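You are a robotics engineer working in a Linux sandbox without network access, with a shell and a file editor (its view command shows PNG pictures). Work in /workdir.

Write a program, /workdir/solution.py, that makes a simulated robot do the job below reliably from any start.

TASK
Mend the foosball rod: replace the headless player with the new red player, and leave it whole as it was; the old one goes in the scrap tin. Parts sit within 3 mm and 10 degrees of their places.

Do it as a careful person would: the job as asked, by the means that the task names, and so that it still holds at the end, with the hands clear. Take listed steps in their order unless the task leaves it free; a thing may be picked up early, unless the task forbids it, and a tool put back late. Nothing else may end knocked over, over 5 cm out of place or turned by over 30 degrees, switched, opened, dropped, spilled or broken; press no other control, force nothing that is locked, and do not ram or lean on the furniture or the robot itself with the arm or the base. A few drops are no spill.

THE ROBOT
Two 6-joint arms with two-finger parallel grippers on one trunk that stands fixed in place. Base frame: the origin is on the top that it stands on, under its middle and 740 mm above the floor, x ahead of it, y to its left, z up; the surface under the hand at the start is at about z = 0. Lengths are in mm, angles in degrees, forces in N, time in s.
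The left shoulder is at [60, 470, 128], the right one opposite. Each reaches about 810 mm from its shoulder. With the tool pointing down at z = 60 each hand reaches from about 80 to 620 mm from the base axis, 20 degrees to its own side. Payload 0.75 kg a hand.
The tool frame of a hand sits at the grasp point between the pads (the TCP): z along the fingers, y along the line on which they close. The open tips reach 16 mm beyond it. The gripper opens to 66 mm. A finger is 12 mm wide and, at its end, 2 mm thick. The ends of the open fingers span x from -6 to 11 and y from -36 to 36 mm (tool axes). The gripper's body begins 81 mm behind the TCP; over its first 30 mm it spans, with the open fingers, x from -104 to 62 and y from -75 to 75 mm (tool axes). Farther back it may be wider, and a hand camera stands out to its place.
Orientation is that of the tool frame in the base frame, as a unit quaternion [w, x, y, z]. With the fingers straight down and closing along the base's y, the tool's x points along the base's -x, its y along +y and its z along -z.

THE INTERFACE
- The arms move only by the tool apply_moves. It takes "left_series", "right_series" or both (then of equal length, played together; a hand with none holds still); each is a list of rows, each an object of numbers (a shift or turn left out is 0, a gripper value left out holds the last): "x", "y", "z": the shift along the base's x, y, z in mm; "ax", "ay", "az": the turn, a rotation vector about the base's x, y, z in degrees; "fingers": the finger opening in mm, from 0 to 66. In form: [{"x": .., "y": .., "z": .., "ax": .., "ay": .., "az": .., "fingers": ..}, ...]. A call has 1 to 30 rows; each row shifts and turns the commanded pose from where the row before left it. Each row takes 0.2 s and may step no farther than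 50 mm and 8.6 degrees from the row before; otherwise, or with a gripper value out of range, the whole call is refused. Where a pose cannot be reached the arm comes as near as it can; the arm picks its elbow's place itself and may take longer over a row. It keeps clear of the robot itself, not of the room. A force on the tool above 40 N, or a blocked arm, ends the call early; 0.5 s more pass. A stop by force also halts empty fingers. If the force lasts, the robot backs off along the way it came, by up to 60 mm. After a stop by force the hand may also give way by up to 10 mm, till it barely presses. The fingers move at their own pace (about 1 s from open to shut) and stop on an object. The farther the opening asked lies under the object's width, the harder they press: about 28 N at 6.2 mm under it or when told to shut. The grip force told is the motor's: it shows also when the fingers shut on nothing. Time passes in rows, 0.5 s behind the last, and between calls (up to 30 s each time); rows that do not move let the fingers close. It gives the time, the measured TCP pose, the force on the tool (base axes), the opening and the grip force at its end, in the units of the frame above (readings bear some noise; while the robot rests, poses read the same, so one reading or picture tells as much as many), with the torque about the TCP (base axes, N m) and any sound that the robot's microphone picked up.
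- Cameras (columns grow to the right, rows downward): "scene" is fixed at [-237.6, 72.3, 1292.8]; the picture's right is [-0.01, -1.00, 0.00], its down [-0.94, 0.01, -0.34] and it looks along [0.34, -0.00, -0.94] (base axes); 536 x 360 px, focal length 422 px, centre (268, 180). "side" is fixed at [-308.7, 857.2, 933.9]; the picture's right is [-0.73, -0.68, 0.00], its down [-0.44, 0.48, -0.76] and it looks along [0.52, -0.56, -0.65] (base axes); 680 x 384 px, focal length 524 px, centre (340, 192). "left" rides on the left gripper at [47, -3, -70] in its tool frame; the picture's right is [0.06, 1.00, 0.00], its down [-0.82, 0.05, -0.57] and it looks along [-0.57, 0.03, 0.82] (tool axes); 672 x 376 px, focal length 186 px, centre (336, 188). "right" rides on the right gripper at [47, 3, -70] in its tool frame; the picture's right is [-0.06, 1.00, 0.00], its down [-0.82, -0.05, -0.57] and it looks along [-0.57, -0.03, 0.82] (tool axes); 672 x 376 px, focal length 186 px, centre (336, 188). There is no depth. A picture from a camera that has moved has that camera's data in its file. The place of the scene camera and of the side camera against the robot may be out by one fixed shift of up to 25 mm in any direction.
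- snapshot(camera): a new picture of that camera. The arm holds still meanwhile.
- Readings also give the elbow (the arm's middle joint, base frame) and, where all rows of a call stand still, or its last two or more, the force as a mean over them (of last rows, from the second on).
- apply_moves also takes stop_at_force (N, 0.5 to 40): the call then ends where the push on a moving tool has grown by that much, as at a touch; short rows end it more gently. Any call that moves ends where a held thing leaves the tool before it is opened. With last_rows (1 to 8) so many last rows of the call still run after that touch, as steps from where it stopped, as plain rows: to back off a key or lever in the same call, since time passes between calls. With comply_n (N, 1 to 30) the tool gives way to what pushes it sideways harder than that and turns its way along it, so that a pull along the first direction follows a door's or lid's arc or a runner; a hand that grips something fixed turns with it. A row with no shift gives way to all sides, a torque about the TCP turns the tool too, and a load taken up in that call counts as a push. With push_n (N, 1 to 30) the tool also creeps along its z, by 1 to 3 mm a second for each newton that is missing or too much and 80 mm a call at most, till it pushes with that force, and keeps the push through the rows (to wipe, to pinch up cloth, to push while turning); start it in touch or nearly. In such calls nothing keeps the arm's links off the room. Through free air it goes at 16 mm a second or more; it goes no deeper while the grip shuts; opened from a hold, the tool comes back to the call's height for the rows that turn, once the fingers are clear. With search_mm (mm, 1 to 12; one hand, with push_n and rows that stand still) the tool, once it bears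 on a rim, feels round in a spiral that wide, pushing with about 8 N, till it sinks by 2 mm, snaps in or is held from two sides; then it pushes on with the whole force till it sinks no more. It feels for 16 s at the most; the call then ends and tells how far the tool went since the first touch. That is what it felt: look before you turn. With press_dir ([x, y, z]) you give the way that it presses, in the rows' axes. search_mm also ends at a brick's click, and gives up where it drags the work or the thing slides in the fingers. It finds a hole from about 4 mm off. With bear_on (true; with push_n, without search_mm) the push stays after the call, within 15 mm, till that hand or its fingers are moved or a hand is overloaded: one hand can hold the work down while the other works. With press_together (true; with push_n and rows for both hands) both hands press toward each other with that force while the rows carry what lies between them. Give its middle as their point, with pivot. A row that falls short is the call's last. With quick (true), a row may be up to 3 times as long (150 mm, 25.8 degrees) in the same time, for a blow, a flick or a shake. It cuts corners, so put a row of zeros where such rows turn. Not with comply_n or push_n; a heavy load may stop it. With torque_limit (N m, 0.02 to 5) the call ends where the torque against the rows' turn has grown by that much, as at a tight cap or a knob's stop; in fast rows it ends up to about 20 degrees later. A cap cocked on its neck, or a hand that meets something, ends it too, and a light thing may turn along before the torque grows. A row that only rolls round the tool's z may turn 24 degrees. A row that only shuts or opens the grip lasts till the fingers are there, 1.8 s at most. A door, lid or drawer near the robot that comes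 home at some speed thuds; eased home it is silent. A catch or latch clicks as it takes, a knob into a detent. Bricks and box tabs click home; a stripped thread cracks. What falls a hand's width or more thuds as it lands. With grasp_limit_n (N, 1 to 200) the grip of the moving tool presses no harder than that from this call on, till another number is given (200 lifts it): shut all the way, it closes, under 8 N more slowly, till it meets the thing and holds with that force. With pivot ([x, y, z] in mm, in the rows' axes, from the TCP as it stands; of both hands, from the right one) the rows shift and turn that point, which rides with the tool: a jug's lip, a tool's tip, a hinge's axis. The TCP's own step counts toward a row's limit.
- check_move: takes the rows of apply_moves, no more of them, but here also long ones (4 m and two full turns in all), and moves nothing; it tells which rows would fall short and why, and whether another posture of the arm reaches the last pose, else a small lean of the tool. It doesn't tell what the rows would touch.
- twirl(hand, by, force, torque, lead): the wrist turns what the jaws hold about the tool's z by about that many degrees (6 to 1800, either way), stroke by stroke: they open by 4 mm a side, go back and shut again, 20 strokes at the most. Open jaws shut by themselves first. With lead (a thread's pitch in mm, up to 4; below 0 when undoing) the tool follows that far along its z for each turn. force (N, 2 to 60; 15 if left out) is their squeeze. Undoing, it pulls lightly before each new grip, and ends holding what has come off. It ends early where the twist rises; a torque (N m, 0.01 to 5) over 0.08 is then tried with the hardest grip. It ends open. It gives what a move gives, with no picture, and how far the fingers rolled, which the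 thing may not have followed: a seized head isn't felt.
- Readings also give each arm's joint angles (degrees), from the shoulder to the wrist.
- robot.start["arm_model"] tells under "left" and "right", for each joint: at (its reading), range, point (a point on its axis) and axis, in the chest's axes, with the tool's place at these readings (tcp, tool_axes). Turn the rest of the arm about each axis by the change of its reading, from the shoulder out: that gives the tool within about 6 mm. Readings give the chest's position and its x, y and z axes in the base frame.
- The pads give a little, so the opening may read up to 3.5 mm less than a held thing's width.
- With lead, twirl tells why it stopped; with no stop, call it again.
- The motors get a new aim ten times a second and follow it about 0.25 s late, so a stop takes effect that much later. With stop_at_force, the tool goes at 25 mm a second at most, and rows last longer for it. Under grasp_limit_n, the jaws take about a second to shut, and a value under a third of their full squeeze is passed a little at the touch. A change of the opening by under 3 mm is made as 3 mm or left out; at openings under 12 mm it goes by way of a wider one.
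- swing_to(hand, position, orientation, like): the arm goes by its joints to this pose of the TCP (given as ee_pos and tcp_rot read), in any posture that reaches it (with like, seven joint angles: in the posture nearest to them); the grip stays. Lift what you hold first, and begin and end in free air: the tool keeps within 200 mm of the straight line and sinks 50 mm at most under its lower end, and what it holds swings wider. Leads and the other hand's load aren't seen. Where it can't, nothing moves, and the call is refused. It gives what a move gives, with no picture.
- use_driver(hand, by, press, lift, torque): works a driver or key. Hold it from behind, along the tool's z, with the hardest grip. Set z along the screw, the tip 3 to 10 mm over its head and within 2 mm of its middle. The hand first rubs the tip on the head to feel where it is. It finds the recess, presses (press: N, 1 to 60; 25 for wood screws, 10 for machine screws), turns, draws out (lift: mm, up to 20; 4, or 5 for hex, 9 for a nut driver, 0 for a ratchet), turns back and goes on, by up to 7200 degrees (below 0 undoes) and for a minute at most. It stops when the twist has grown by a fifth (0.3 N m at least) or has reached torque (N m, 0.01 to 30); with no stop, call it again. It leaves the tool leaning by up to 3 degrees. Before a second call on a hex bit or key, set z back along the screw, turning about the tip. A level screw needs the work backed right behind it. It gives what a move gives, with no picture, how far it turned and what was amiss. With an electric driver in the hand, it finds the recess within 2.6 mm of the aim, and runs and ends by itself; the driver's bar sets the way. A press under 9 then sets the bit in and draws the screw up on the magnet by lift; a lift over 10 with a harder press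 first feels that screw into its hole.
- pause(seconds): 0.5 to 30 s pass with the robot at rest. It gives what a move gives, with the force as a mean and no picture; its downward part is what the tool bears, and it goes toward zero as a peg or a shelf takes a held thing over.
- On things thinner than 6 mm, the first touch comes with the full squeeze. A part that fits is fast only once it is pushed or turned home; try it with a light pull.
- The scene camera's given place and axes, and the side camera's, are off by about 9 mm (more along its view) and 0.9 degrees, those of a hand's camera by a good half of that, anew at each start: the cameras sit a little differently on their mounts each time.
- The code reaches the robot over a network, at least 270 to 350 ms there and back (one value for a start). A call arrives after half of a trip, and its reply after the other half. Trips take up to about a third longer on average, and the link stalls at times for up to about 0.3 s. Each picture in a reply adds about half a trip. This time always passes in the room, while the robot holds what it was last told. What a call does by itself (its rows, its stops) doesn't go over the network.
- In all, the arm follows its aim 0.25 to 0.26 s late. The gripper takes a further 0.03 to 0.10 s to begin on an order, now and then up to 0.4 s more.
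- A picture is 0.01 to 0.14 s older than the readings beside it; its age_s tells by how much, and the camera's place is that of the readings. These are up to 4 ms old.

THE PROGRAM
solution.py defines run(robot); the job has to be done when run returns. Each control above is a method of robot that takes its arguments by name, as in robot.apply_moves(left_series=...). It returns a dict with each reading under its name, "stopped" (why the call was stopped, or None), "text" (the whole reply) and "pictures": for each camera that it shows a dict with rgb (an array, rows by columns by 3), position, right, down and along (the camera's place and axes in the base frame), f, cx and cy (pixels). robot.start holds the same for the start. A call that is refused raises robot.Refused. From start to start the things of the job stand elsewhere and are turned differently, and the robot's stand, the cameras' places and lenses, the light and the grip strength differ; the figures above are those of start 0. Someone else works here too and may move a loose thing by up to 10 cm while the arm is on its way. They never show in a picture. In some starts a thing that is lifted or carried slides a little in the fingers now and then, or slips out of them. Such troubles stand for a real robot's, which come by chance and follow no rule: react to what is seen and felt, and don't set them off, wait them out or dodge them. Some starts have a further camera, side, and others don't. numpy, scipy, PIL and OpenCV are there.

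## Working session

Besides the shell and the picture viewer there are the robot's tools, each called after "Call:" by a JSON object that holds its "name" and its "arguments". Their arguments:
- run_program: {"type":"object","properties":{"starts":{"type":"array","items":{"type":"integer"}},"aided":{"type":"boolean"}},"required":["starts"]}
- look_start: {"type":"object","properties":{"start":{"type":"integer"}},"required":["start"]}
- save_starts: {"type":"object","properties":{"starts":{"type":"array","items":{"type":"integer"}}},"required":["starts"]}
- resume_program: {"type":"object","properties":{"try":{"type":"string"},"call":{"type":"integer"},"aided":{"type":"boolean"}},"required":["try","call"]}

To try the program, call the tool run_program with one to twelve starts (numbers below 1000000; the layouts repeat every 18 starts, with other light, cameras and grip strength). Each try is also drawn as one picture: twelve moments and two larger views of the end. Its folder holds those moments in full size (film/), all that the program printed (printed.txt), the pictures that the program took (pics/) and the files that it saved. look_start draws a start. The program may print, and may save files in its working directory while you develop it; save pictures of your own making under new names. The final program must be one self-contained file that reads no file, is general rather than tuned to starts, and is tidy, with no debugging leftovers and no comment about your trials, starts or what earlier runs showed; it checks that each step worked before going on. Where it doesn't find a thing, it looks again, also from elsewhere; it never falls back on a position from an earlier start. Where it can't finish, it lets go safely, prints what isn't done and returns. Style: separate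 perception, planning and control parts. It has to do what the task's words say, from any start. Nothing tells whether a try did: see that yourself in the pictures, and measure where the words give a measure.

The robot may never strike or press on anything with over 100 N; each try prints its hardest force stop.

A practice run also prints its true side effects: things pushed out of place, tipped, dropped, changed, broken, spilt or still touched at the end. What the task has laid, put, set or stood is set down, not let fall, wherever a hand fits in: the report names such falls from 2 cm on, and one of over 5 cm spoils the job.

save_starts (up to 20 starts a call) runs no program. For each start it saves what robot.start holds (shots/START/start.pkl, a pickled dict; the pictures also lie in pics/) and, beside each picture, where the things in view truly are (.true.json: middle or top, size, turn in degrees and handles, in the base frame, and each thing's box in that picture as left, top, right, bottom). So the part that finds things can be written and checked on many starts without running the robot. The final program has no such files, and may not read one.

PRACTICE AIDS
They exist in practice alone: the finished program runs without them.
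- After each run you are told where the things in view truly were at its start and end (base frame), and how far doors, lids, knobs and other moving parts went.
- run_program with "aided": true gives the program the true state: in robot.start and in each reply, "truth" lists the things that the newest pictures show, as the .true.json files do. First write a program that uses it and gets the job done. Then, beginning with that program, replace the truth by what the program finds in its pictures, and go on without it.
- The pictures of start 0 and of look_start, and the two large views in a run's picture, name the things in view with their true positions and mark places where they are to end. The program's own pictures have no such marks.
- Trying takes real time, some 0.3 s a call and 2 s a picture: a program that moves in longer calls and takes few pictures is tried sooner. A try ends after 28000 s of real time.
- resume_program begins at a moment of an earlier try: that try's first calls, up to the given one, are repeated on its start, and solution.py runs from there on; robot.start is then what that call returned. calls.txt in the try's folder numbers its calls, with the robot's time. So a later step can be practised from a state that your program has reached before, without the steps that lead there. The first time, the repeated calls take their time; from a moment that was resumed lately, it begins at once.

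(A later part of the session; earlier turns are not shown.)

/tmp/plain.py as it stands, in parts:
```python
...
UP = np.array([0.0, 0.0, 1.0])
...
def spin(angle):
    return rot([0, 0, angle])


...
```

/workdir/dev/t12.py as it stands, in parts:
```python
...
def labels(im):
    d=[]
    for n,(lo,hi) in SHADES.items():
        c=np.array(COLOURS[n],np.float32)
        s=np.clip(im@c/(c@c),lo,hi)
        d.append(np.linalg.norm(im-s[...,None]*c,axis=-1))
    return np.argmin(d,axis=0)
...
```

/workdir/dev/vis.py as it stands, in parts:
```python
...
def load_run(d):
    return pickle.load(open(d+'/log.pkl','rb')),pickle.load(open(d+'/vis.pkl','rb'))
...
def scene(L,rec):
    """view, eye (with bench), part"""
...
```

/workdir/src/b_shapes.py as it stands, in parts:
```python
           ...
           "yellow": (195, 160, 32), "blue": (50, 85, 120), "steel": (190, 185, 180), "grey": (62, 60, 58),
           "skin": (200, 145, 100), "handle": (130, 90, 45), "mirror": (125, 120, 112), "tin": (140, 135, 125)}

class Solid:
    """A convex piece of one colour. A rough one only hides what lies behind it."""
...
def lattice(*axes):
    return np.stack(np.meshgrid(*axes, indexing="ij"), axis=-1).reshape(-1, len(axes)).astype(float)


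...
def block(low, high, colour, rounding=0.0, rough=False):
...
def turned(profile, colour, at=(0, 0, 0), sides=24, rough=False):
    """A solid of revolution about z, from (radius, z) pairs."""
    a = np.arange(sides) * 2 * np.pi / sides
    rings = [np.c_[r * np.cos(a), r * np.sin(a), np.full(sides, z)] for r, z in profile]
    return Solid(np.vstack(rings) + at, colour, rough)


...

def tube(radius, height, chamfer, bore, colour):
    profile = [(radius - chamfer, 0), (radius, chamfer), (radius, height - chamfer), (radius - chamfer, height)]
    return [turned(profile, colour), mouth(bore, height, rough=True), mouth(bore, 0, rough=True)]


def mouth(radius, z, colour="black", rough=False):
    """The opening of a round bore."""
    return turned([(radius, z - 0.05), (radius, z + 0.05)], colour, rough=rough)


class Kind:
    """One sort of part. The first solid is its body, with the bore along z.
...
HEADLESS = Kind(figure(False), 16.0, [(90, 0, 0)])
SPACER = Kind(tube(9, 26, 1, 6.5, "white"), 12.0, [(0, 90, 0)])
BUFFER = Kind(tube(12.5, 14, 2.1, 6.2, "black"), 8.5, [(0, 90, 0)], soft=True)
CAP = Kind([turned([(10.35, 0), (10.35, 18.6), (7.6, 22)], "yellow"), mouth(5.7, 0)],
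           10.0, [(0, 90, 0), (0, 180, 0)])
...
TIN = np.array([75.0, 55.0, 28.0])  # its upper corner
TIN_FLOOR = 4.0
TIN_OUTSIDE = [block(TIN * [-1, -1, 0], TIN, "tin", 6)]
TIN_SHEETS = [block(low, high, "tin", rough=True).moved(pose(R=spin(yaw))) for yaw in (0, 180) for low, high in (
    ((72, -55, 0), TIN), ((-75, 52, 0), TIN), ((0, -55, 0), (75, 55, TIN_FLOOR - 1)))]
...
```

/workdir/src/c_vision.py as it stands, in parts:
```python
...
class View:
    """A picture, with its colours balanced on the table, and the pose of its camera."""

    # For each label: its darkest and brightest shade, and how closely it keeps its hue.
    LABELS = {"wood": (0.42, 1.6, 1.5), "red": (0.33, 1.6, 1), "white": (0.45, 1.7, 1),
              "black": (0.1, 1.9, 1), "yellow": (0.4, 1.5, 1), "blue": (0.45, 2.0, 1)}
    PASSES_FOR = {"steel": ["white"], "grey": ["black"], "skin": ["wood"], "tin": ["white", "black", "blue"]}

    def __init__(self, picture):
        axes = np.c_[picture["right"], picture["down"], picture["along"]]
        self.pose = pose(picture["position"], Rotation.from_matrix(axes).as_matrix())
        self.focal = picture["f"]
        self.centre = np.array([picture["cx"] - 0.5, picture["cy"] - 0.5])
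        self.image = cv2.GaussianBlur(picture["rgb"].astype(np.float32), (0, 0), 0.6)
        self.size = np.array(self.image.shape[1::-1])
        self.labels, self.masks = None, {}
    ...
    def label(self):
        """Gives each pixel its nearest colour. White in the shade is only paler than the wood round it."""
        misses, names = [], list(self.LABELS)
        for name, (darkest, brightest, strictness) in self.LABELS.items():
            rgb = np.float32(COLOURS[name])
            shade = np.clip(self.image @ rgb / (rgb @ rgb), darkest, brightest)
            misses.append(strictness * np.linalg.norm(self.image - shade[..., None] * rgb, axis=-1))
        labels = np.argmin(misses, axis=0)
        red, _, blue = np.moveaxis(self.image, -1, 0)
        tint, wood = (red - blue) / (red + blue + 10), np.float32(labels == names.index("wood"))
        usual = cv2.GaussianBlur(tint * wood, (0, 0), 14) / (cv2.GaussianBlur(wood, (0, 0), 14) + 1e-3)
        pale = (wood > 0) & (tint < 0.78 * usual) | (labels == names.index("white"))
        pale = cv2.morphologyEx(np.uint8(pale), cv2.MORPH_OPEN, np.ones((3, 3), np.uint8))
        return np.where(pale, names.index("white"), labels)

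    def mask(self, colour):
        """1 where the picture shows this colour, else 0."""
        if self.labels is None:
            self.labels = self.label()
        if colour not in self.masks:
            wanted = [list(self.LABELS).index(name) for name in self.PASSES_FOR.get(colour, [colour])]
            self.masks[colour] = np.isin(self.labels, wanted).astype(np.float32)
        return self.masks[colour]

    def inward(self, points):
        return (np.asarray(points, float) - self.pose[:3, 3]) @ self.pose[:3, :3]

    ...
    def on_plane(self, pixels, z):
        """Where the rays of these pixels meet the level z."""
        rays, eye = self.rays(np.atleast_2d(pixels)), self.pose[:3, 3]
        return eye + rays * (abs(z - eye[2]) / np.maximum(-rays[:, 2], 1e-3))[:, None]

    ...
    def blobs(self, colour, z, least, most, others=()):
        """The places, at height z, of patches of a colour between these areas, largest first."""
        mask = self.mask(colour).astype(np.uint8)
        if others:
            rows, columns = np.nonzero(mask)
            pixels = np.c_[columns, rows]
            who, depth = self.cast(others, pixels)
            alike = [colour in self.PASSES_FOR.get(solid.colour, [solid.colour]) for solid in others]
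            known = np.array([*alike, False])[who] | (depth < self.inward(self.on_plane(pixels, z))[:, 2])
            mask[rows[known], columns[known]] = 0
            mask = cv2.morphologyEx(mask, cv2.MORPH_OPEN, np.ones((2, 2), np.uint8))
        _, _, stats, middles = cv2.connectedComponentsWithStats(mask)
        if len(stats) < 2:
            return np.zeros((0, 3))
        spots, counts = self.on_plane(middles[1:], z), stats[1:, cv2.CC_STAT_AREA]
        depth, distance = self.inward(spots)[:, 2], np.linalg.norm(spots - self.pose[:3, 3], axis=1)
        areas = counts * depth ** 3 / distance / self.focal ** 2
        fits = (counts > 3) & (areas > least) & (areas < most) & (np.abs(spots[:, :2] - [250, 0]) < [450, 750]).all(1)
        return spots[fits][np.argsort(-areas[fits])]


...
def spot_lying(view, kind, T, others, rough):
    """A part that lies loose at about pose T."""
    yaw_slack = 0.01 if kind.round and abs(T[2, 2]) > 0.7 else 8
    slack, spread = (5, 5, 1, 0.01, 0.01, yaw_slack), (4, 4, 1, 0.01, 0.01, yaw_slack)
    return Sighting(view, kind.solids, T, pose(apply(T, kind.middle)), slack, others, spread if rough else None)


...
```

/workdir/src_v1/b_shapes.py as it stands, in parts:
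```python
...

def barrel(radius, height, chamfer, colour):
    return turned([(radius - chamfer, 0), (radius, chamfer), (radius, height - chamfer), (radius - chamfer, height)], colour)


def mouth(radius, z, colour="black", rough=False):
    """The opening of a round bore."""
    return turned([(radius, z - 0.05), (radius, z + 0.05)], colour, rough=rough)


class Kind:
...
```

```bash
cd /workdir; cat dev/wrap.py dev/spies.py dev/vis.py dev/load.py dev/pic.py; ls dev; cat dev/t29.py dev/t26.py dev/t27.py; ls runs | tail -30
```

```text
# ---- DEV WRAPPER ----
import pickle as _pickle, time as _time, traceback as _tb
np.set_printoptions(precision=1, suppress=True, linewidth=200)
_LOG, _TR = [], []
_STATE = {"t": 0.0, "n": 0}


def _trace(*a):
    line = f"[{_STATE['n']:3d} {_STATE['t']:6.1f} c{_time.process_time():5.0f}] " + " ".join(str(x) for x in a)
    _TR.append(line)
    if _STATE.get("echo"):
        print(line)
    else:
        with open("trace.txt", "a") as f:
            f.write(line + "\n")


def _P(T):
    return f"{T[:3, 3]} yaw {heading(T[:3, 0]):.1f} tilt {np.degrees(np.arccos(np.clip(abs(T[2, 2]), 0, 1))):.1f}"


class _Recorder:
    def __init__(self, robot):
        self._r, self.start, self.Refused = robot, robot.start, robot.Refused
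        _LOG.append(("start", {}, robot.start))

    def __getattr__(self, name):
        def call(**k):
            try:
                reply = getattr(self._r, name)(**k)
            except self.Refused as e:
                _LOG.append((name, k, {"refused": str(e)}))
                _trace("REFUSED", name, e)
                raise
            _LOG.append((name, k, reply))
            _STATE["n"] += 1
            _STATE["t"] = reply.get("time_s", _STATE["t"])
            _STATE["truth"] = reply.get("truth", _STATE.get("truth"))
            if reply.get("stopped"):
                _trace("STOPPED", reply["text"][:400])
            for line in reply.get("text", "").splitlines():
                if any(w in line.lower() for w in ("sound", "heard", "thud", "click", "slid", "slip")):
                    _trace("TEXT", line[:200])
            return reply
        return call


def _spy(cls, name, before=None, after=None):
    inner = getattr(cls, name)

    def outer(self, *a, **k):
        if before:
            _trace(f"{name}>", before(self, *a, **k))
        try:
            r = inner(self, *a, **k)
        except (Setback, Trouble) as e:
            _trace(f"{name}! {type(e).__name__}", e)
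            raise
        if after:
            _trace(f"{name}<", after(self, r, *a, **k))
        return r
    setattr(cls, name, outer)


exec(open("/workdir/dev/spies.py").read())
_plain_run = run


def run(robot):
    try:
        _plain_run(robot if _STATE.get("echo") else _Recorder(robot))
    except Exception:
        print(_tb.format_exc()[-1500:])
    finally:
        if not _STATE.get("echo"):
            _pickle.dump(_LOG, open("log.pkl", "wb"))
            _pickle.dump(_VIS, open("vis.pkl", "wb"))
            print("robot time", _STATE["t"], "calls", _STATE["n"], "cpu", round(_time.process_time()))
for _n in ("take", "park", "scrap", "fit", "find", "examine", "press_home", "thread"):
    _spy(Worker, _n, lambda s, part, *a, **k: f"==== {s.arm.side} {part.name} {part.place} {_P(part.pose)}" + (f" grip {_G(a[0].pose)} gap {a[0].gap:.0f}" if a and isinstance(a[0], Grip) else ""))
_spy(Worker, "recover", lambda s: f"==== {s.arm.side}")
_spy(Worker, "find_stand", lambda s, *a, **k: f"==== {s.arm.side}", lambda s, r, *a, **k: f"mountq {s.eye.mount_quality:.2f}")
def _G(T):
    yaw = wrap(heading(T[:3, 1]) - 90)
    z = spin(-yaw) @ T[:3, 2]
    return f"{T[:3, 3]} y{yaw:.0f} l{np.degrees(np.arctan2(z[0], -z[2])):.0f} r{np.degrees(np.arcsin(z[1])):.0f}"
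_spy(Job, "survey", None, lambda s, r: f"stand {_P(s.bench.stand)} tin {_P(s.bench.tin)} new {_P(s.bench.new.pose)}")
_spy(Hand, "move", None, lambda s, r, goal, *a, **k: f"goal {goal[:3,3]} miss {s.miss(goal)} rot {step_between(goal, s.pose())[3:]} F {s.arm.force} gap {s.arm.gap:.1f}")
_spy(Hand, "travel", None, lambda s, r, goal, *a, **k: f"goal {_G(goal)} miss {s.miss(goal)} rot {step_between(goal, s.pose())[3:]} F {s.arm.force} gap {s.arm.gap:.1f}")
_spy(Hand, "fingers", None, lambda s, r, gap, *a, **k: f"{gap} -> {s.arm.gap:.1f} at {s.pose()[:3,3]} F {s.arm.force}")
_spy(Hand, "press", None, lambda s, r, top, *a, **k: f"miss {s.miss(top)} aim-pose {s.arm.aim[:3,3]-s.arm.pose[:3,3]} F {s.arm.force} sounds {s.arm.sounds}")
_spy(Eye, "see_held", None, lambda s, r, view, part, *a, **k: f"{r} in_hand {part.in_hand[:3,3]} slant {slant(part.kind, part.in_hand[:3,2]):.1f} pose {_P(part.pose)} {_STATE.get('seen')}")
for _n in ("see_on_rod", "see_in_place", "see_anywhere"):
    _spy(Eye, _n, None, lambda s, r, view, part, *a, **k: f"{r} {_P(part.pose)} {_STATE.get('seen')}")
_spy(Eye, "sees_bare", None, lambda s, r, *a, **k: f"{r}")
_spy(Eye, "meet_stand", None, lambda s, r, *a, **k: f"{r} {_STATE.get('seen')}")
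_spy(Eye, "hints", None, lambda s, r, *a, **k: f"{r}")
_spy(Eye, "see_tin", None, lambda s, r, *a, **k: f"{r} {_P(s.bench.tin) if r else ''} {_STATE.get('seen')}")
_anchor = Eye.anchor
def _anchor2(s, view, rough):
    before = view.hand
    _STATE["fit"] = None
    r = _anchor(s, view, rough)
    if _STATE["fit"]:
        _trace("anchor<", r, step_between(before, view.hand), _STATE["fit"])
    return r
Eye.anchor = _anchor2
_sinit = Sighting.__init__
def _sinit2(s, *a, **k):
    _sinit(s, *a, **k)
    _STATE["seen"] = f"q {s.quality:.2f} sc {s.score:.2f} body {s.body:.2f} shown {s.shown:.2f}"
Sighting.__init__ = _sinit2
_finit = Fit.__init__
def _finit2(s, *a, **k):
    _finit(s, *a, **k)
    _STATE["fit"] = f"q {s.quality:.2f} n {s.count}"
Fit.__init__ = _finit2
_VIS = []
def _keep(name):
    inner = getattr(Eye, name)
    def outer(s, view, part=None, *a, **k):
        v = view[-1] if isinstance(view, list) else view
        rec = dict(n=_STATE["n"], what=name, side=s.arm.side, cam=v.pose.copy(), hand=v.hand.copy(), gap=v.reading[2],
                   stand=s.bench.stand.copy(), tin=s.bench.tin, anchored=v.anchored, name=None,
                   parts=[(p.name, p.place, p.pose.copy()) for p in [*s.bench.stack, s.bench.new]])
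        if part is not None:
            rec.update(name=part.name, before=part.pose.copy(), in_hand=None if part.in_hand is None else part.in_hand.copy())
        r = inner(s, view, part, *a, **k) if part is not None else inner(s, view)
        rec.update(ok=r, after=part.pose.copy() if part is not None else s.bench.tin)
        _VIS.append(rec)
        return r
    setattr(Eye, name, outer)
for _n in ("see_held", "see_on_rod", "see_in_place", "see_anywhere", "see_tin"):
    _keep(_n)
import os as _os
if _os.path.exists("/workdir/dev/extra.py") and not _STATE.get("noextra"):
    exec(open("/workdir/dev/extra.py").read())
exec(open('/workdir/dev/load.py').read())
KINDS={n:k for n,k,_ in STACK}; KINDS['new player']=PLAYER
def load_run(d):
    return pickle.load(open(d+'/log.pkl','rb')),pickle.load(open(d+'/vis.pkl','rb'))
class _Arm: pass
def scene(L,rec):
    """view, eye (with bench), part"""
    side=rec.get('side','left')
    v=View(L[rec['n']][2]['pictures'][side]); v.pose=rec['cam']; v.hand=rec['hand']; v.anchored=rec['anchored']
    v.fingers=placed(fingers_at(rec['gap']),v.hand)
    b=Bench(rec['stand']); b.tin=rec['tin']; part=None
    for p,(n,pl,T) in zip([*b.stack,b.new],rec['parts']):
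        p.place={'table':'loose','tin':'loose'}.get(pl,pl); p.pose=T
        if n==rec['name']: part=p; p.in_hand=rec['in_hand']
    e=Eye.__new__(Eye); e.bench=b; e.arm=_Arm(); e.arm.gap=rec['gap']
    return v,e,part
import sys,glob,time
sys.path.insert(0,'/workdir/dev')
from mont import mont
from truth import truth
for f in sorted(glob.glob('/workdir/src/[a-y]_*.py'))+['/workdir/dev/dbg.py']:
    exec(compile(open(f).read(),f,'exec'))
def start(s): return pickle.load(open(f'/workdir/shots/{s}/start.pkl','rb'))
def readpose(st,side='left'): return pose(st[side+'_ee_pos'],Rotation.from_quat(np.roll(st[side+'_tcp_rot'],-1)).as_matrix())
"""python3 dev/pic.py RUN cols n[:x0,y0,x1,y1] ... -> pics/m.png"""
import sys,pickle,cv2,numpy as np
sys.path.insert(0,'/workdir/dev')
from mont import mont
L=pickle.load(open(sys.argv[1]+'/log.pkl','rb'));ims=[]
for a in sys.argv[3:]:
    n,*box=a.split(':');im=next(iter(L[int(n)][2]['pictures'].values()))['rgb'][...,::-1].copy()
    if box:
        x0,y0,x1,y1=map(int,box[0].split(','));im=im[y0:y1,x0:x1];k=672/im.shape[1];im=cv2.resize(im,None,fx=k,fy=k,interpolation=cv2.INTER_CUBIC)
    cv2.putText(im,n,(4,16),0,.55,(0,255,0),2);ims.append(im)
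mont(ims,int(sys.argv[2]),'/workdir/pics/m.png')
base.py
build.sh
cal1.pkl
cal2.pkl
cal3.pkl
calib.py
dbg.py
e1.py
e2.py
e3.py
e4.py
e5.py
fing.py
kin.py
load.py
mont.py
pic.py
replay.py
shapes0.py
spies.py
t1.py
t10.py
t11.py
t12.py
t13.py
t14.py
t15.py
t16.py
t17.py
t18.py
t19.py
t2.py
t20.py
t21.py
t22.py
t23.py
t24.py
t25.py
t26.py
t27.py
t28.py
t28b.py
t29.py
t3.py
t4.py
t5.py
t6.py
t7.py
t8.py
t9.py
truth.py
vis.py
vis0.py
wrap.py
exec(open('/workdir/dev/vis.py').read())
ims=[]
def crop(v,c,r=24):
    u=v.project(c);k=v.focal/v.inward(c)[2];h=max(int(r*k),10)
    im=cv2.getRectSubPix(np.clip(v.image,0,255).astype(np.uint8),(2*h,2*h),tuple(map(float,u)))[...,::-1]
    m=cv2.getRectSubPix(np.uint8(255*v.mask('white')+100*v.mask('black')),(2*h,2*h),tuple(map(float,u)))
    return np.vstack([cv2.resize(im,(110,110),interpolation=cv2.INTER_CUBIC),cv2.cvtColor(cv2.resize(m,(110,110),interpolation=cv2.INTER_NEAREST),cv2.COLOR_GRAY2BGR)])
for s in (0,1,2,4,5,6,8,9,11):
    L,V=load_run(f'/workdir/runs/017_start{s}');row=[];far=[]
    for rec in V:
        sp=[x for x in rec['parts'] if x[0]=='upper spacer'][0]
        if rec['name']=='upper spacer' and rec['what'] in('see_held','see_in_place') and len(row)<12:
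            v,e,p=scene(L,rec);row.append(crop(v,apply(rec['before'],SPACER.middle)))
        elif sp[1]=='loose' and len(far)<6 and rec['n']%3==0:
            v,e,p=scene(L,rec);c=apply(sp[2],SPACER.middle)
            if v.shows(c[None],e.known(v,e.bench.stack[4]))[0] and v.inward(c)[2]<330: far.append(crop(v,c))
    ims+=(row+far+[np.zeros((220,110,3),np.uint8)]*18)[:17]
mont(ims[:17*5],17,'/workdir/pics/m.png');mont(ims[17*5:],17,'/workdir/pics/m1.png')
exec(open('/workdir/dev/vis.py').read())
ims=[]
for d in sorted(glob.glob('/workdir/runs/017_start*')):
    L,V=load_run(d);done=set()
    for rec in V:
        if rec['what']!='see_on_rod': continue
        v,e,p=scene(L,rec)
        if p.place is not None or p.name in done: continue
        done.add(p.name)
        seat=e.bench.next_seat(p);others=e.known(v,p);line=f'{d[-7:]} {p.name:14s} got {rec["after"][2,3]-seat:5.1f} '
        for dz in (0,4,8,12):
            T=raised(e.bench.stand,seat+dz)
            s=Sighting(v,p.kind.solids,T,T,(0.7,0.7,2,0.3,0.3,0.01 if p.kind.round else 4),others)
            s0=Sighting(v,p.kind.solids,T,T,(0.3,0.3,0.3,0.3,0.3,0.01 if p.kind.round else 4),others)
            line+=f'| {s.pose[2,3]-seat:5.1f} q{s.quality:.2f} s{s.score:.2f} /q{s0.quality:.2f} s{s0.score:.2f}'
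        print(line)
exec(open('/workdir/dev/vis.py').read())
ims=[]
for s,ns in ((10,(118,120)),(11,(126,128,134)),(12,(119,121)),(2,(120,122)),(0,(120,122)),(6,(120,))):
    L,V=load_run(f'/workdir/runs/017_start{s}')
    for rec in V:
        if rec['what']=='see_tin' and rec['n'] in ns:
            v,e,p=scene(L,rec)
            im=draw(v,placed(TIN_OUTSIDE,rec['after']),e.around(v),box=(0,0,672,376),k=1)
            cv2.putText(im,f'{s} {rec["n"]}',(4,16),0,.55,(0,255,0),2);ims.append(im)
mont(ims,3,'/workdir/pics/m.png')
004_start2
005_start2
006_start7
007_start7
010_start2
010_start7
011_start7
012_start0
012_start11
012_start16
012_start3
013_start3
014_start3
015_start3
015_start7
016_start3
016_start7
017_start0
017_start1
017_start10
017_start11
017_start12
017_start2
017_start3
017_start4
017_start5
017_start6
017_start8
017_start9
018_start12
```

```bash
cd /workdir; cat dev/dbg.py dev/truth.py dev/mont.py dev/replay.py; grep "press<" runs/017_*/trace.txt; export OMP_NUM_THREADS=1 OPENBLAS_NUM_THREADS=1; python3 dev/t29.py
```

```text
import pickle,os
np.set_printoptions(precision=2,suppress=True,linewidth=200)
def draw(v,solids,others=(),size=480,pad=15,k=None,box=None):
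    o=Outline(v,solids,others)
    U=o.pixels if len(o.pixels) else np.array([[0,0],v.size])
    lo=np.maximum(U.min(0)-pad,0).astype(int);hi=(U.max(0)+pad).astype(int)
    if box is not None: lo,hi=np.array(box[:2]),np.array(box[2:])
    im=np.clip(v.image[lo[1]:hi[1],lo[0]:hi[0],::-1],0,255).astype(np.uint8)
    if k is None:k=min(8,size/max(im.shape[:2]))
    im=cv2.resize(im,None,fx=k,fy=k,interpolation=cv2.INTER_CUBIC)
    for u in o.pixels: cv2.circle(im,tuple(np.round((u-lo+.5)*k-.5).astype(int).tolist()),1 if k>3 else 0,(0,255,0),-1)
    return im
import json,glob
def truth(s):
    th={}
    for f in glob.glob(f'/workdir/shots/{s}/pics/*.true.json'):
        for t in json.load(open(f))['things']:
            th[(t['name'],tuple(t.get('centre',t.get('top'))))]=t
    cap=[t for t in th.values() if t['name']=='yellow end cap'][0]
    new=[t for t in th.values() if t['name']=='red player' and t['centre'][2]<30]
    tin=[t for t in th.values() if t['name']=='foot scrap']
    return cap,new[0] if new else None,tin[0] if tin else None
import sys,cv2,numpy as np
def mont(ims,cols,out):
    h=max(i.shape[0] for i in ims);w=max(i.shape[1] for i in ims)
    ims=[np.pad(i,((0,h-i.shape[0]),(0,w-i.shape[1]),(0,0))) for i in ims]
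    while len(ims)%cols: ims.append(np.zeros_like(ims[0]))
    cv2.imwrite(out,np.vstack([np.hstack(ims[i:i+cols]) for i in range(0,len(ims),cols)]))
if __name__=='__main__':
    cols=int(sys.argv[1]); mont([cv2.imread(f) for f in sys.argv[2:]],cols,'pics/m.png')
"""python3 dev/replay.py RUN : replays the logged replies through the current source; writes RUN/vis.pkl and prints the trace"""
import sys,glob,pickle,os
run_dir=sys.argv[1]
src=''.join(open(f).read() for f in sorted(glob.glob('/workdir/src/[a-g]_*.py')))
exec(compile(src+open('/workdir/dev/wrap.py').read(),'prog','exec'))
_STATE['echo']=True
LOG=pickle.load(open(run_dir+'/log.pkl','rb'))
class Done(BaseException): pass
class Fake:
    class Refused(Exception): pass
    start=LOG[0][2]
    def __getattr__(s,name):
        def call(**k):
            _STATE['n']+=1
            if _STATE['n']>=len(LOG): raise Done('log ended')
            n,kk,r=LOG[_STATE['n']]
            if n!=name: raise Done(f'diverged at {_STATE["n"]}: {name} vs {n}')
            _STATE['t']=r.get('time_s',_STATE['t'])
            return r
        return call
try: run(Fake())
except Done as e: print(e)
if len(sys.argv)>2: pickle.dump(_VIS,open(run_dir+'/vis.pkl','wb'))
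runs/017_start4/trace.txt:[279  480.1 c   61] press< miss [-0.5  1.8 -0.7] aim-pose [ 1.8 -4.4 -9.4] F [ 3.6 -5.9 21.8] sounds snap
runs/017_start9/trace.txt:[295  531.5 c   57] press< miss [-0.5  1.9  0.1] aim-pose [ 1.1 -2.  -5.4] F [  5.2 -10.7  21.5] sounds snap
```

View /workdir/pics/m.png

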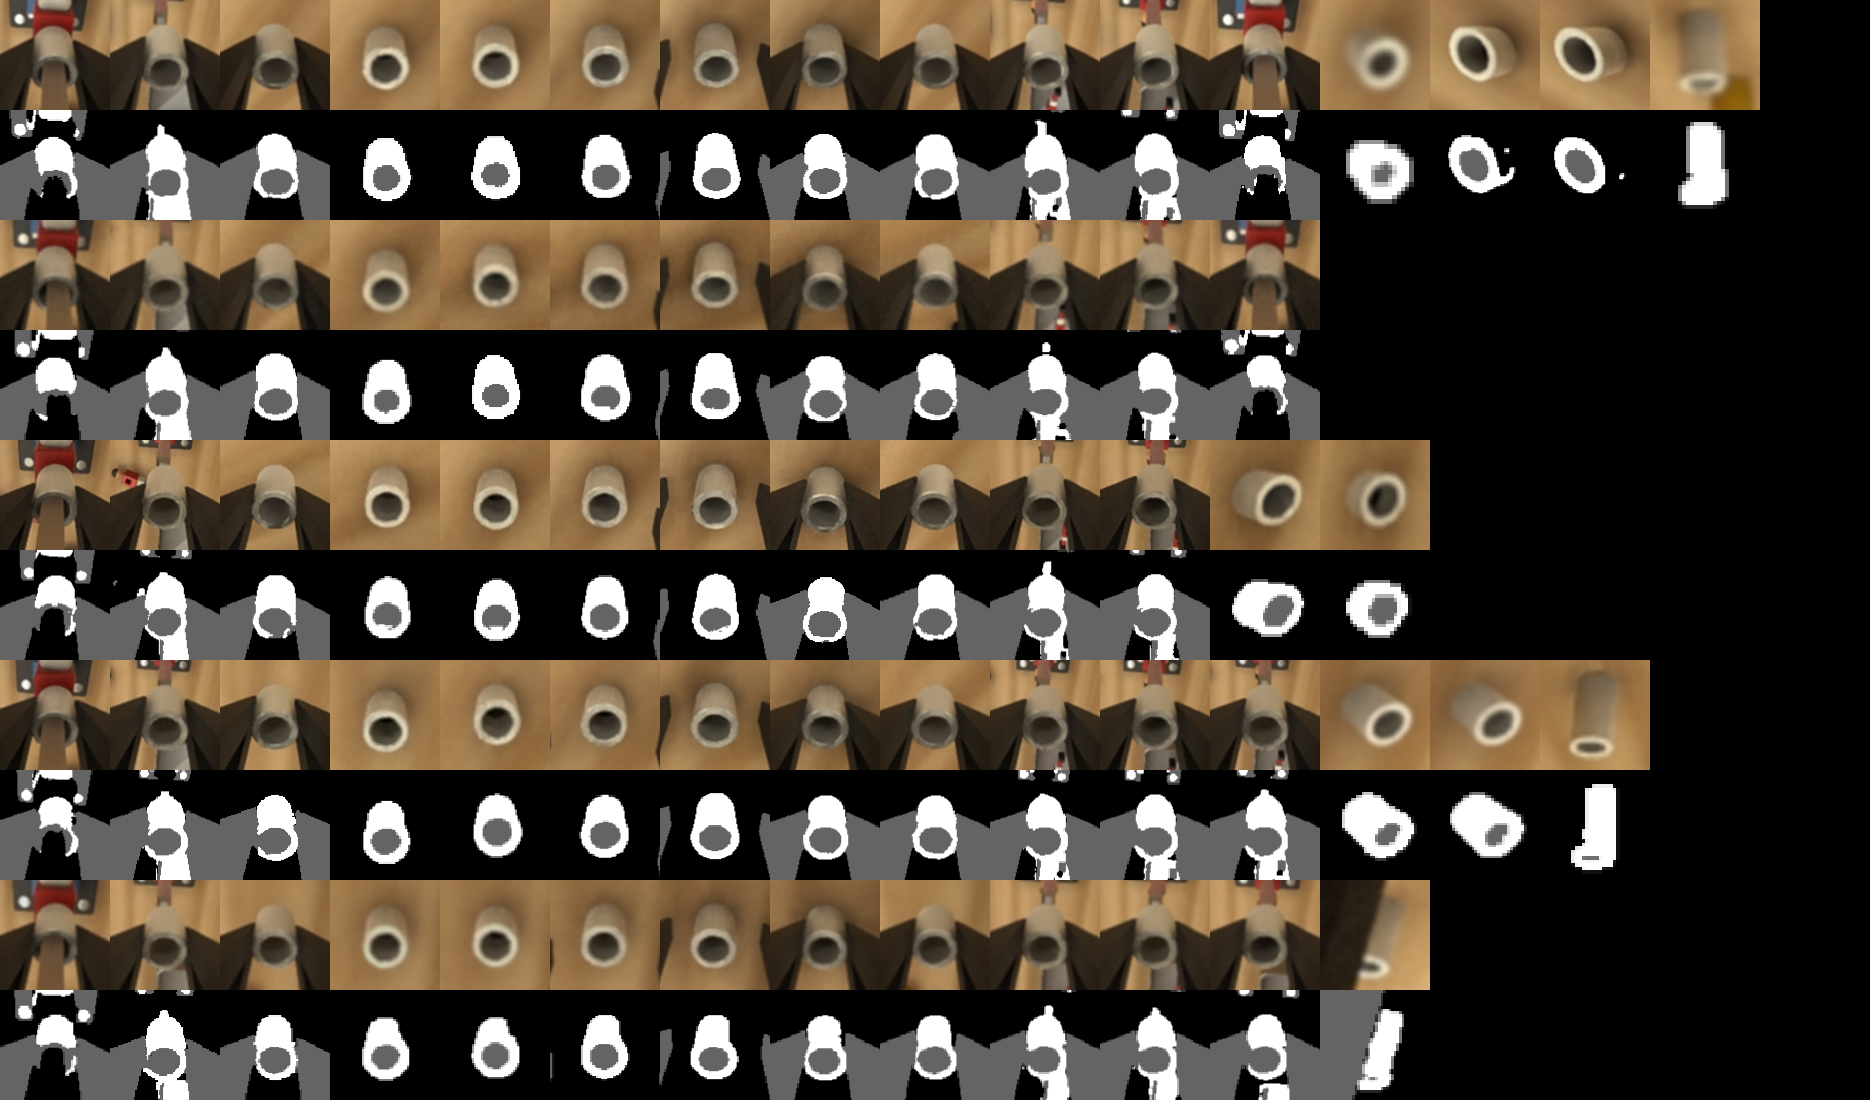

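View /workdir/pics/m1.png

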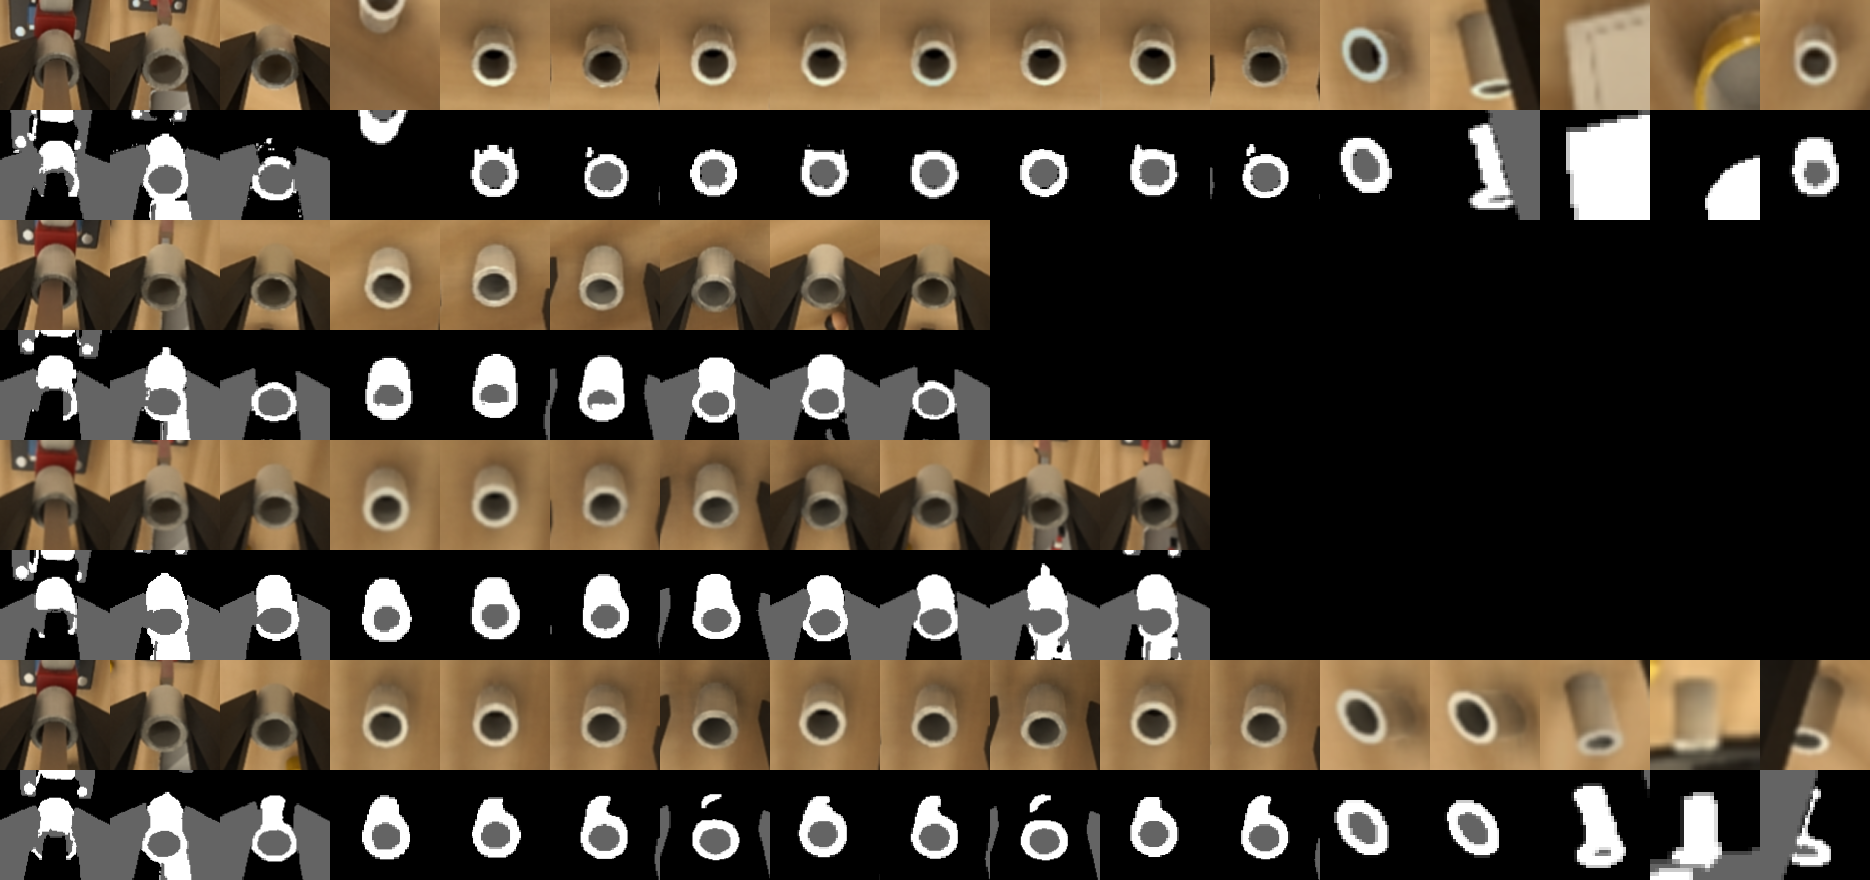

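```bash
cd /workdir; cp -r src src_v2; python3 - <<'E'
import re
def sub(f,a,b,n=1):
    s=open(f).read(); assert s.count(a)>=1,(f,a); assert n==0 or s.count(a)==n,(f,a,s.count(a)); open(f,'w').write(s.replace(a,b))
B,C,D='src/b_shapes.py','src/c_vision.py','src/d_world.py'
sub(B,'''"skin": (200, 145, 100), "handle": (130, 90, 45), "mirror": (125, 120, 112), "tin": (140, 135, 125)}''',
'''"skin": (200, 145, 100), "handle": (130, 90, 45), "mirror": (125, 120, 112), "tin": (140, 135, 125),
           "ivory": (205, 195, 175), "hollow": (75, 67, 55)}''')
sub(B,'''def tube(radius, height, chamfer, bore, colour):
    profile = [(radius - chamfer, 0), (radius, chamfer), (radius, height - chamfer), (radius - chamfer, height)]
    return [turned(profile, colour), mouth(bore, height, rough=True), mouth(bore, 0, rough=True)]


def mouth(radius, z, colour="black", rough=False):
    """The opening of a round bore."""
    return turned([(radius, z - 0.05), (radius, z + 0.05)], colour, rough=rough)
''','''def barrel(radius, height, chamfer, colour):
    profile = [(radius - chamfer, 0), (radius, chamfer), (radius, height - chamfer), (radius - chamfer, height)]
    return turned(profile, colour)


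def discs(radius, heights, colour, proud=0.1, rough=False):
    """Round patches on the ends of a part, such as the mouths of its bore."""
    return [turned([(radius, z - proud), (radius, z + proud)], colour, rough=rough) for z in heights]
''')
sub(B,'''SPACER = Kind(tube(9, 26, 1, 6.5, "white"), 12.0, [(0, 90, 0)])
BUFFER = Kind(tube(12.5, 14, 2.1, 6.2, "black"), 8.5, [(0, 90, 0)], soft=True)
CAP = Kind([turned([(10.35, 0), (10.35, 18.6), (7.6, 22)], "yellow"), mouth(5.7, 0)],''',
'''SPACER = Kind([barrel(9, 26, 0.6, "ivory"), *discs(8.3, (0, 26), "white", 0.05), *discs(6.3, (0, 26), "hollow")],
              12.0, [(0, 90, 0)])
BUFFER = Kind([barrel(12.5, 14, 2.1, "black"), *discs(6.2, (0, 14), "black", rough=True)], 8.5, [(0, 90, 0)], soft=True)
CAP = Kind([turned([(10.35, 0), (10.35, 18.6), (7.6, 22)], "yellow"), *discs(5.7, [0], "black")],''')
sub(B,'''TIN_OUTSIDE = [block(TIN * [-1, -1, 0], TIN, "tin", 6)]
''','''TIN_OPENING = (lattice((-1, 1), (-1, 1), [0])[:, None] * (TIN - 6 + 6 * np.array([spin(a)[0] ** 2 for a in (0, 45, 90)]) ** 0.5)).reshape(-1, 3)
TIN_OUTSIDE = [Solid(np.vstack([TIN_OPENING + z * UP for z in heights]), colour, rough)
               for heights, colour, rough in (((TIN[2] - 0.2, TIN[2]), "tin", False), ((0, TIN[2] - 0.3), "mirror", True))]
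''')
sub(C,'''    PASSES_FOR = {"steel": ["white"], "grey": ["black"], "skin": ["wood"], "tin": ["white", "black", "blue"]}
''','''    # For the other colours: how well each label passes for them.
    PASSES_FOR = {"steel": {"white": 1}, "grey": {"black": 1}, "skin": {"wood": 1},
                  "tin": {"white": 1, "black": 1, "blue": 1}, "hollow": {"black": 1, "white": 0.6},
                  "ivory": {"white": 1, "black": 0.6, "wood": 0.5}}
''')
sub(C,'''        pale = cv2.morphologyEx(np.uint8(pale), cv2.MORPH_OPEN, np.ones((3, 3), np.uint8))
        return np.where(pale, names.index("white"), labels)

    def mask(self, colour):
        """1 where the picture shows this colour, else 0."""
        if self.labels is None:
            self.labels = self.label()
        if colour not in self.masks:
            wanted = [list(self.LABELS).index(name) for name in self.PASSES_FOR.get(colour, [colour])]
            self.masks[colour] = np.isin(self.labels, wanted).astype(np.float32)
        return self.masks[colour]
''','''        thick = cv2.morphologyEx(np.uint8(pale | (wood == 0)), cv2.MORPH_OPEN, np.ones((3, 3), np.uint8))
        return np.where(pale & (thick > 0), names.index("white"), labels)

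    def likeness(self, colour):
        return np.float32([self.PASSES_FOR.get(colour, {colour: 1}).get(name, 0) for name in self.LABELS])

    def mask(self, colour):
        """How well each pixel passes for a colour, from 0 to 1."""
        if self.labels is None:
            self.labels = self.label()
        if colour not in self.masks:
            self.masks[colour] = self.likeness(colour)[self.labels]
        return self.masks[colour]
''')
sub(C,'''        mask = self.mask(colour).astype(np.uint8)
''','''        mask = np.uint8(self.mask(colour) > 0.5)
''')
sub(C,'''            alike = [colour in self.PASSES_FOR.get(solid.colour, [solid.colour]) for solid in others]
            known = np.array([*alike, False])[who] | (depth < self.inward(self.on_plane(pixels, z))[:, 2])
''','''            alike = np.array([self.likeness(colour) for colour in [*(solid.colour for solid in others), "wood"]]) > 0.5
            known = alike[who, self.labels[rows, columns]] | (depth < self.inward(self.on_plane(pixels, z))[:, 2])
''')
E
cat > dev/t30.py <<'E'
exec(open('/workdir/dev/vis.py').read())
# spacer: bore radius, held, in place
import sys
def mk(rb): return Kind([barrel(9, 26, 0.6, "ivory"), *discs(8.3, (0, 26), "white", 0.05), *discs(rb, (0, 26), "hollow")],12.0, [(0, 90, 0)])
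Ks={r:mk(r) for r in (5.7,6.0,6.3,6.6)}
for d in sorted(glob.glob('/workdir/runs/017_start*')):
    L,V=load_run(d);n=0
    for rec in V:
        if rec['name']=='upper spacer' and rec['what'] in('see_in_place',) and n<5:
            v,e,p=scene(L,rec);n+=1
            line=f'{d[-7:]} {rec["n"]} {rec["ok"]!s:5}'
            for r,K in Ks.items():
                s=spot_lying(v,K,rec['after'],e.known(v,p),False)
                line+=f' | q{s.quality:.2f} b{s.body:.2f} m{s.merit:.2f} {(s.pose-rec["after"])[:2,3]}'
            print(line)
E
export OMP_NUM_THREADS=1 OPENBLAS_NUM_THREADS=1; python3 dev/t30.py
```

```text
_start0 79 True  | q0.91 b0.97 m0.94 [-0.25  0.27] | q0.89 b0.97 m0.94 [-0.2   0.25] | q0.87 b0.96 m0.93 [-0.07  0.09] | q0.76 b0.95 m0.88 [ 0.01 -0.02]
_start0 160 True  | q0.84 b0.95 m0.91 [-0.14  0.33] | q0.89 b0.96 m0.93 [-0.17  0.29] | q0.81 b0.95 m0.90 [-0.14  0.15] | q0.70 b0.94 m0.86 [ 0.06 -0.02]
_start0 162 True  | q0.87 b0.96 m0.93 [-0.01 -0.01] | q0.85 b0.97 m0.93 [-0.01 -0.04] | q0.75 b0.96 m0.89 [ 0.03 -0.05] | q0.67 b0.95 m0.86 [ 0.08 -0.08]
_start0 164 True  | q0.87 b0.96 m0.93 [ 0.1  -0.08] | q0.84 b0.97 m0.93 [ 0.08 -0.1 ] | q0.75 b0.97 m0.90 [ 0.15 -0.15] | q0.73 b0.96 m0.88 [ 0.18 -0.14]
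_start1 77 True  | q0.82 b0.96 m0.90 [-0.23  0.66] | q0.79 b0.96 m0.88 [-0.17  0.48] | q0.70 b0.95 m0.86 [-0.02  0.19] | q0.65 b0.94 m0.83 [ 0.07 -0.09]
_start1 178 True  | q0.90 b0.97 m0.93 [-0.32  0.05] | q0.90 b0.96 m0.93 [-0.2  -0.05] | q0.79 b0.96 m0.89 [-0.07 -0.09] | q0.72 b0.94 m0.86 [ 0.02 -0.17]
_start1 180 True  | q0.79 b0.96 m0.90 [-0.24  0.22] | q0.85 b0.96 m0.92 [-0.22  0.22] | q0.77 b0.95 m0.89 [-0.17  0.11] | q0.66 b0.95 m0.85 [-0.02  0.06]
_start1 182 True  | q0.71 b0.96 m0.88 [ 0.02 -0.03] | q0.61 b0.96 m0.85 [ 0.04 -0.05] | q0.58 b0.96 m0.83 [ 0.12 -0.12] | q0.54 b0.95 m0.82 [ 0.18 -0.11]
start10 78 True  | q0.69 b0.94 m0.85 [-0.13  0.38] | q0.80 b0.95 m0.89 [-0.04  0.52] | q0.81 b0.94 m0.90 [0.03 0.42] | q0.72 b0.94 m0.86 [-0.04  0.12]
start11 77 True  | q0.67 b0.93 m0.84 [0.07 0.29] | q0.72 b0.94 m0.86 [0.13 0.52] | q0.72 b0.94 m0.86 [0.14 0.33] | q0.67 b0.93 m0.84 [ 0.08 -0.02]
start11 198 True  | q0.62 b0.93 m0.82 [-0.05  0.19] | q0.72 b0.93 m0.86 [-0.06  0.44] | q0.75 b0.93 m0.86 [-0.    0.29] | q0.63 b0.92 m0.82 [ 0.04 -0.02]
start11 200 True  | q0.61 b0.90 m0.81 [0.08 0.48] | q0.69 b0.92 m0.84 [0.03 0.49] | q0.61 b0.92 m0.82 [-0.04  0.3 ] | q0.57 b0.91 m0.80 [-0.01  0.02]
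start11 202 False | q0.53 b0.82 m0.73 [0.34 0.62] | q0.56 b0.83 m0.74 [0.25 0.49] | q0.57 b0.84 m0.75 [0.19 0.45] | q0.55 b0.84 m0.74 [0.26 0.23]
start11 217 True  | q0.60 b0.92 m0.81 [-0.02  0.23] | q0.72 b0.93 m0.86 [-0.05  0.37] | q0.71 b0.93 m0.85 [-0.05  0.25] | q0.62 b0.92 m0.82 [ 0.01 -0.08]
start12 78 True  | q0.76 b0.90 m0.86 [0.2  0.17] | q0.82 b0.90 m0.88 [0.23 0.15] | q0.81 b0.91 m0.87 [0.01 0.04] | q0.69 b0.89 m0.83 [-0.18 -0.17]
_start2 80 True  | q0.82 b0.95 m0.90 [-0.19  0.06] | q0.95 b0.96 m0.95 [-0.19  0.07] | q0.93 b0.96 m0.95 [-0.11  0.04] | q0.84 b0.95 m0.91 [ 0.01 -0.04]
_start2 183 True  | q0.85 b0.95 m0.92 [-0.03  0.14] | q0.95 b0.96 m0.95 [-0.09  0.11] | q0.92 b0.95 m0.94 [-0.05  0.04] | q0.79 b0.95 m0.89 [ 0.08 -0.09]
_start2 185 True  | q0.86 b0.96 m0.92 [-0.06  0.07] | q0.94 b0.97 m0.96 [-0.07  0.02] | q0.86 b0.97 m0.93 [-0.03 -0.02] | q0.75 b0.96 m0.89 [ 0.01 -0.06]
_start2 187 True  | q0.88 b0.94 m0.92 [ 0.04 -0.1 ] | q0.92 b0.95 m0.94 [ 0.07 -0.11] | q0.80 b0.96 m0.90 [ 0.08 -0.15] | q0.73 b0.95 m0.88 [ 0.1  -0.14]
_start3 77 True  | q0.81 b0.96 m0.90 [-0.04  0.18] | q0.89 b0.97 m0.94 [-0.1  0.2] | q0.87 b0.97 m0.93 [-0.07  0.09] | q0.79 b0.96 m0.90 [ 0.04 -0.04]
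_start4 80 True  | q0.72 b0.96 m0.88 [0.09 0.52] | q0.85 b0.97 m0.93 [-0.01  0.54] | q0.84 b0.97 m0.92 [-0.01  0.34] | q0.78 b0.96 m0.89 [0.03 0.08]
_start4 160 True  | q0.73 b0.96 m0.88 [-0.06  0.2 ] | q0.87 b0.97 m0.93 [-0.15  0.22] | q0.82 b0.97 m0.91 [-0.06  0.13] | q0.70 b0.96 m0.86 [0.09 0.01]
_start4 162 True  | q0.77 b0.95 m0.89 [-0.02  0.18] | q0.87 b0.96 m0.93 [-0.02  0.26] | q0.79 b0.97 m0.90 [0.03 0.25] | q0.74 b0.96 m0.88 [0.09 0.08]
_start4 164 True  | q0.85 b0.95 m0.92 [ 0.04 -0.05] | q0.82 b0.97 m0.92 [ 0.06 -0.1 ] | q0.75 b0.98 m0.90 [ 0.02 -0.1 ] | q0.74 b0.97 m0.89 [ 0.07 -0.12]
_start5 87 True  | q0.83 b0.94 m0.90 [-0.07  0.29] | q0.84 b0.95 m0.90 [0.02 0.38] | q0.82 b0.94 m0.89 [0.04 0.17] | q0.74 b0.94 m0.86 [-0.08 -0.13]
_start5 204 True  | q0.83 b0.95 m0.90 [-0.01  0.15] | q0.83 b0.95 m0.90 [-0.04  0.24] | q0.83 b0.95 m0.90 [-0.01  0.02] | q0.71 b0.94 m0.85 [-0.01 -0.25]
_start5 206 True  | q0.80 b0.96 m0.90 [0.   0.47] | q0.83 b0.96 m0.92 [0.01 0.49] | q0.81 b0.95 m0.90 [-0.03  0.21] | q0.67 b0.94 m0.85 [-0.1 -0. ]
_start5 208 True  | q0.66 b0.94 m0.85 [0.03 0.34] | q0.72 b0.95 m0.87 [-0.03  0.29] | q0.62 b0.95 m0.84 [0.02 0.18] | q0.57 b0.94 m0.82 [0.09 0.17]
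_start6 81 False | q0.05 b0.20 m0.14 [0.9  0.99] | q0.04 b0.20 m0.13 [ 2.43 -0.57] | q0.05 b0.20 m0.14 [ 1.88 -0.32] | q0.05 b0.19 m0.13 [0.19 0.45]
_start6 162 True  | q0.78 b0.88 m0.84 [ 0.19 -0.02] | q0.86 b0.88 m0.88 [0.36 0.02] | q0.84 b0.89 m0.87 [0.21 0.03] | q0.81 b0.88 m0.86 [-0.07  0.06]
_start6 164 False | q0.71 b0.80 m0.77 [ 0.37 -0.16] | q0.76 b0.82 m0.80 [ 0.47 -0.16] | q0.77 b0.83 m0.81 [ 0.2  -0.15] | q0.67 b0.83 m0.78 [-0.17 -0.16]
_start6 196 False | q0.68 b0.84 m0.79 [0.44 0.91] | q0.76 b0.85 m0.82 [0.65 1.  ] | q0.76 b0.85 m0.82 [0.44 0.98] | q0.64 b0.85 m0.78 [0.19 0.9 ]
_start6 204 False | q0.75 b0.85 m0.81 [0.39 0.5 ] | q0.84 b0.86 m0.85 [0.58 0.53] | q0.84 b0.86 m0.85 [0.39 0.57] | q0.73 b0.86 m0.82 [0.05 0.59]
_start8 100 True  | q0.87 b0.95 m0.92 [-0.1  0.1] | q0.93 b0.96 m0.95 [-0.14  0.11] | q0.96 b0.95 m0.95 [-0.04  0.09] | q0.86 b0.94 m0.91 [0.1  0.03]
_start8 102 True  | q0.90 b0.94 m0.93 [-0.11  0.05] | q0.98 b0.95 m0.96 [-0.1   0.05] | q0.93 b0.94 m0.94 [-0.01  0.01] | q0.83 b0.94 m0.90 [ 0.05 -0.03]
_start8 104 True  | q0.96 b0.92 m0.93 [ 0.15 -0.09] | q0.96 b0.93 m0.94 [ 0.19 -0.12] | q0.82 b0.93 m0.90 [ 0.23 -0.14] | q0.76 b0.93 m0.87 [ 0.24 -0.15]
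_start9 79 True  | q0.81 b0.96 m0.89 [0.03 0.4 ] | q0.81 b0.95 m0.89 [0.06 0.36] | q0.77 b0.95 m0.88 [0.06 0.1 ] | q0.57 b0.94 m0.80 [ 0.03 -0.19]
_start9 182 True  | q0.79 b0.96 m0.89 [0.   0.45] | q0.77 b0.96 m0.88 [-0.04  0.31] | q0.71 b0.96 m0.86 [-0.01  0.03] | q0.63 b0.94 m0.83 [ 0.02 -0.24]
_start9 184 True  | q0.77 b0.96 m0.90 [-0.04  0.26] | q0.80 b0.96 m0.91 [-0.01  0.22] | q0.70 b0.96 m0.87 [0.06 0.06] | q0.63 b0.95 m0.84 [0.06 0.04]
_start9 186 True  | q0.62 b0.95 m0.84 [0.03 0.24] | q0.65 b0.96 m0.86 [0.03 0.21] | q0.54 b0.95 m0.82 [0.03 0.12] | q0.56 b0.95 m0.82 [0.05 0.02]
```

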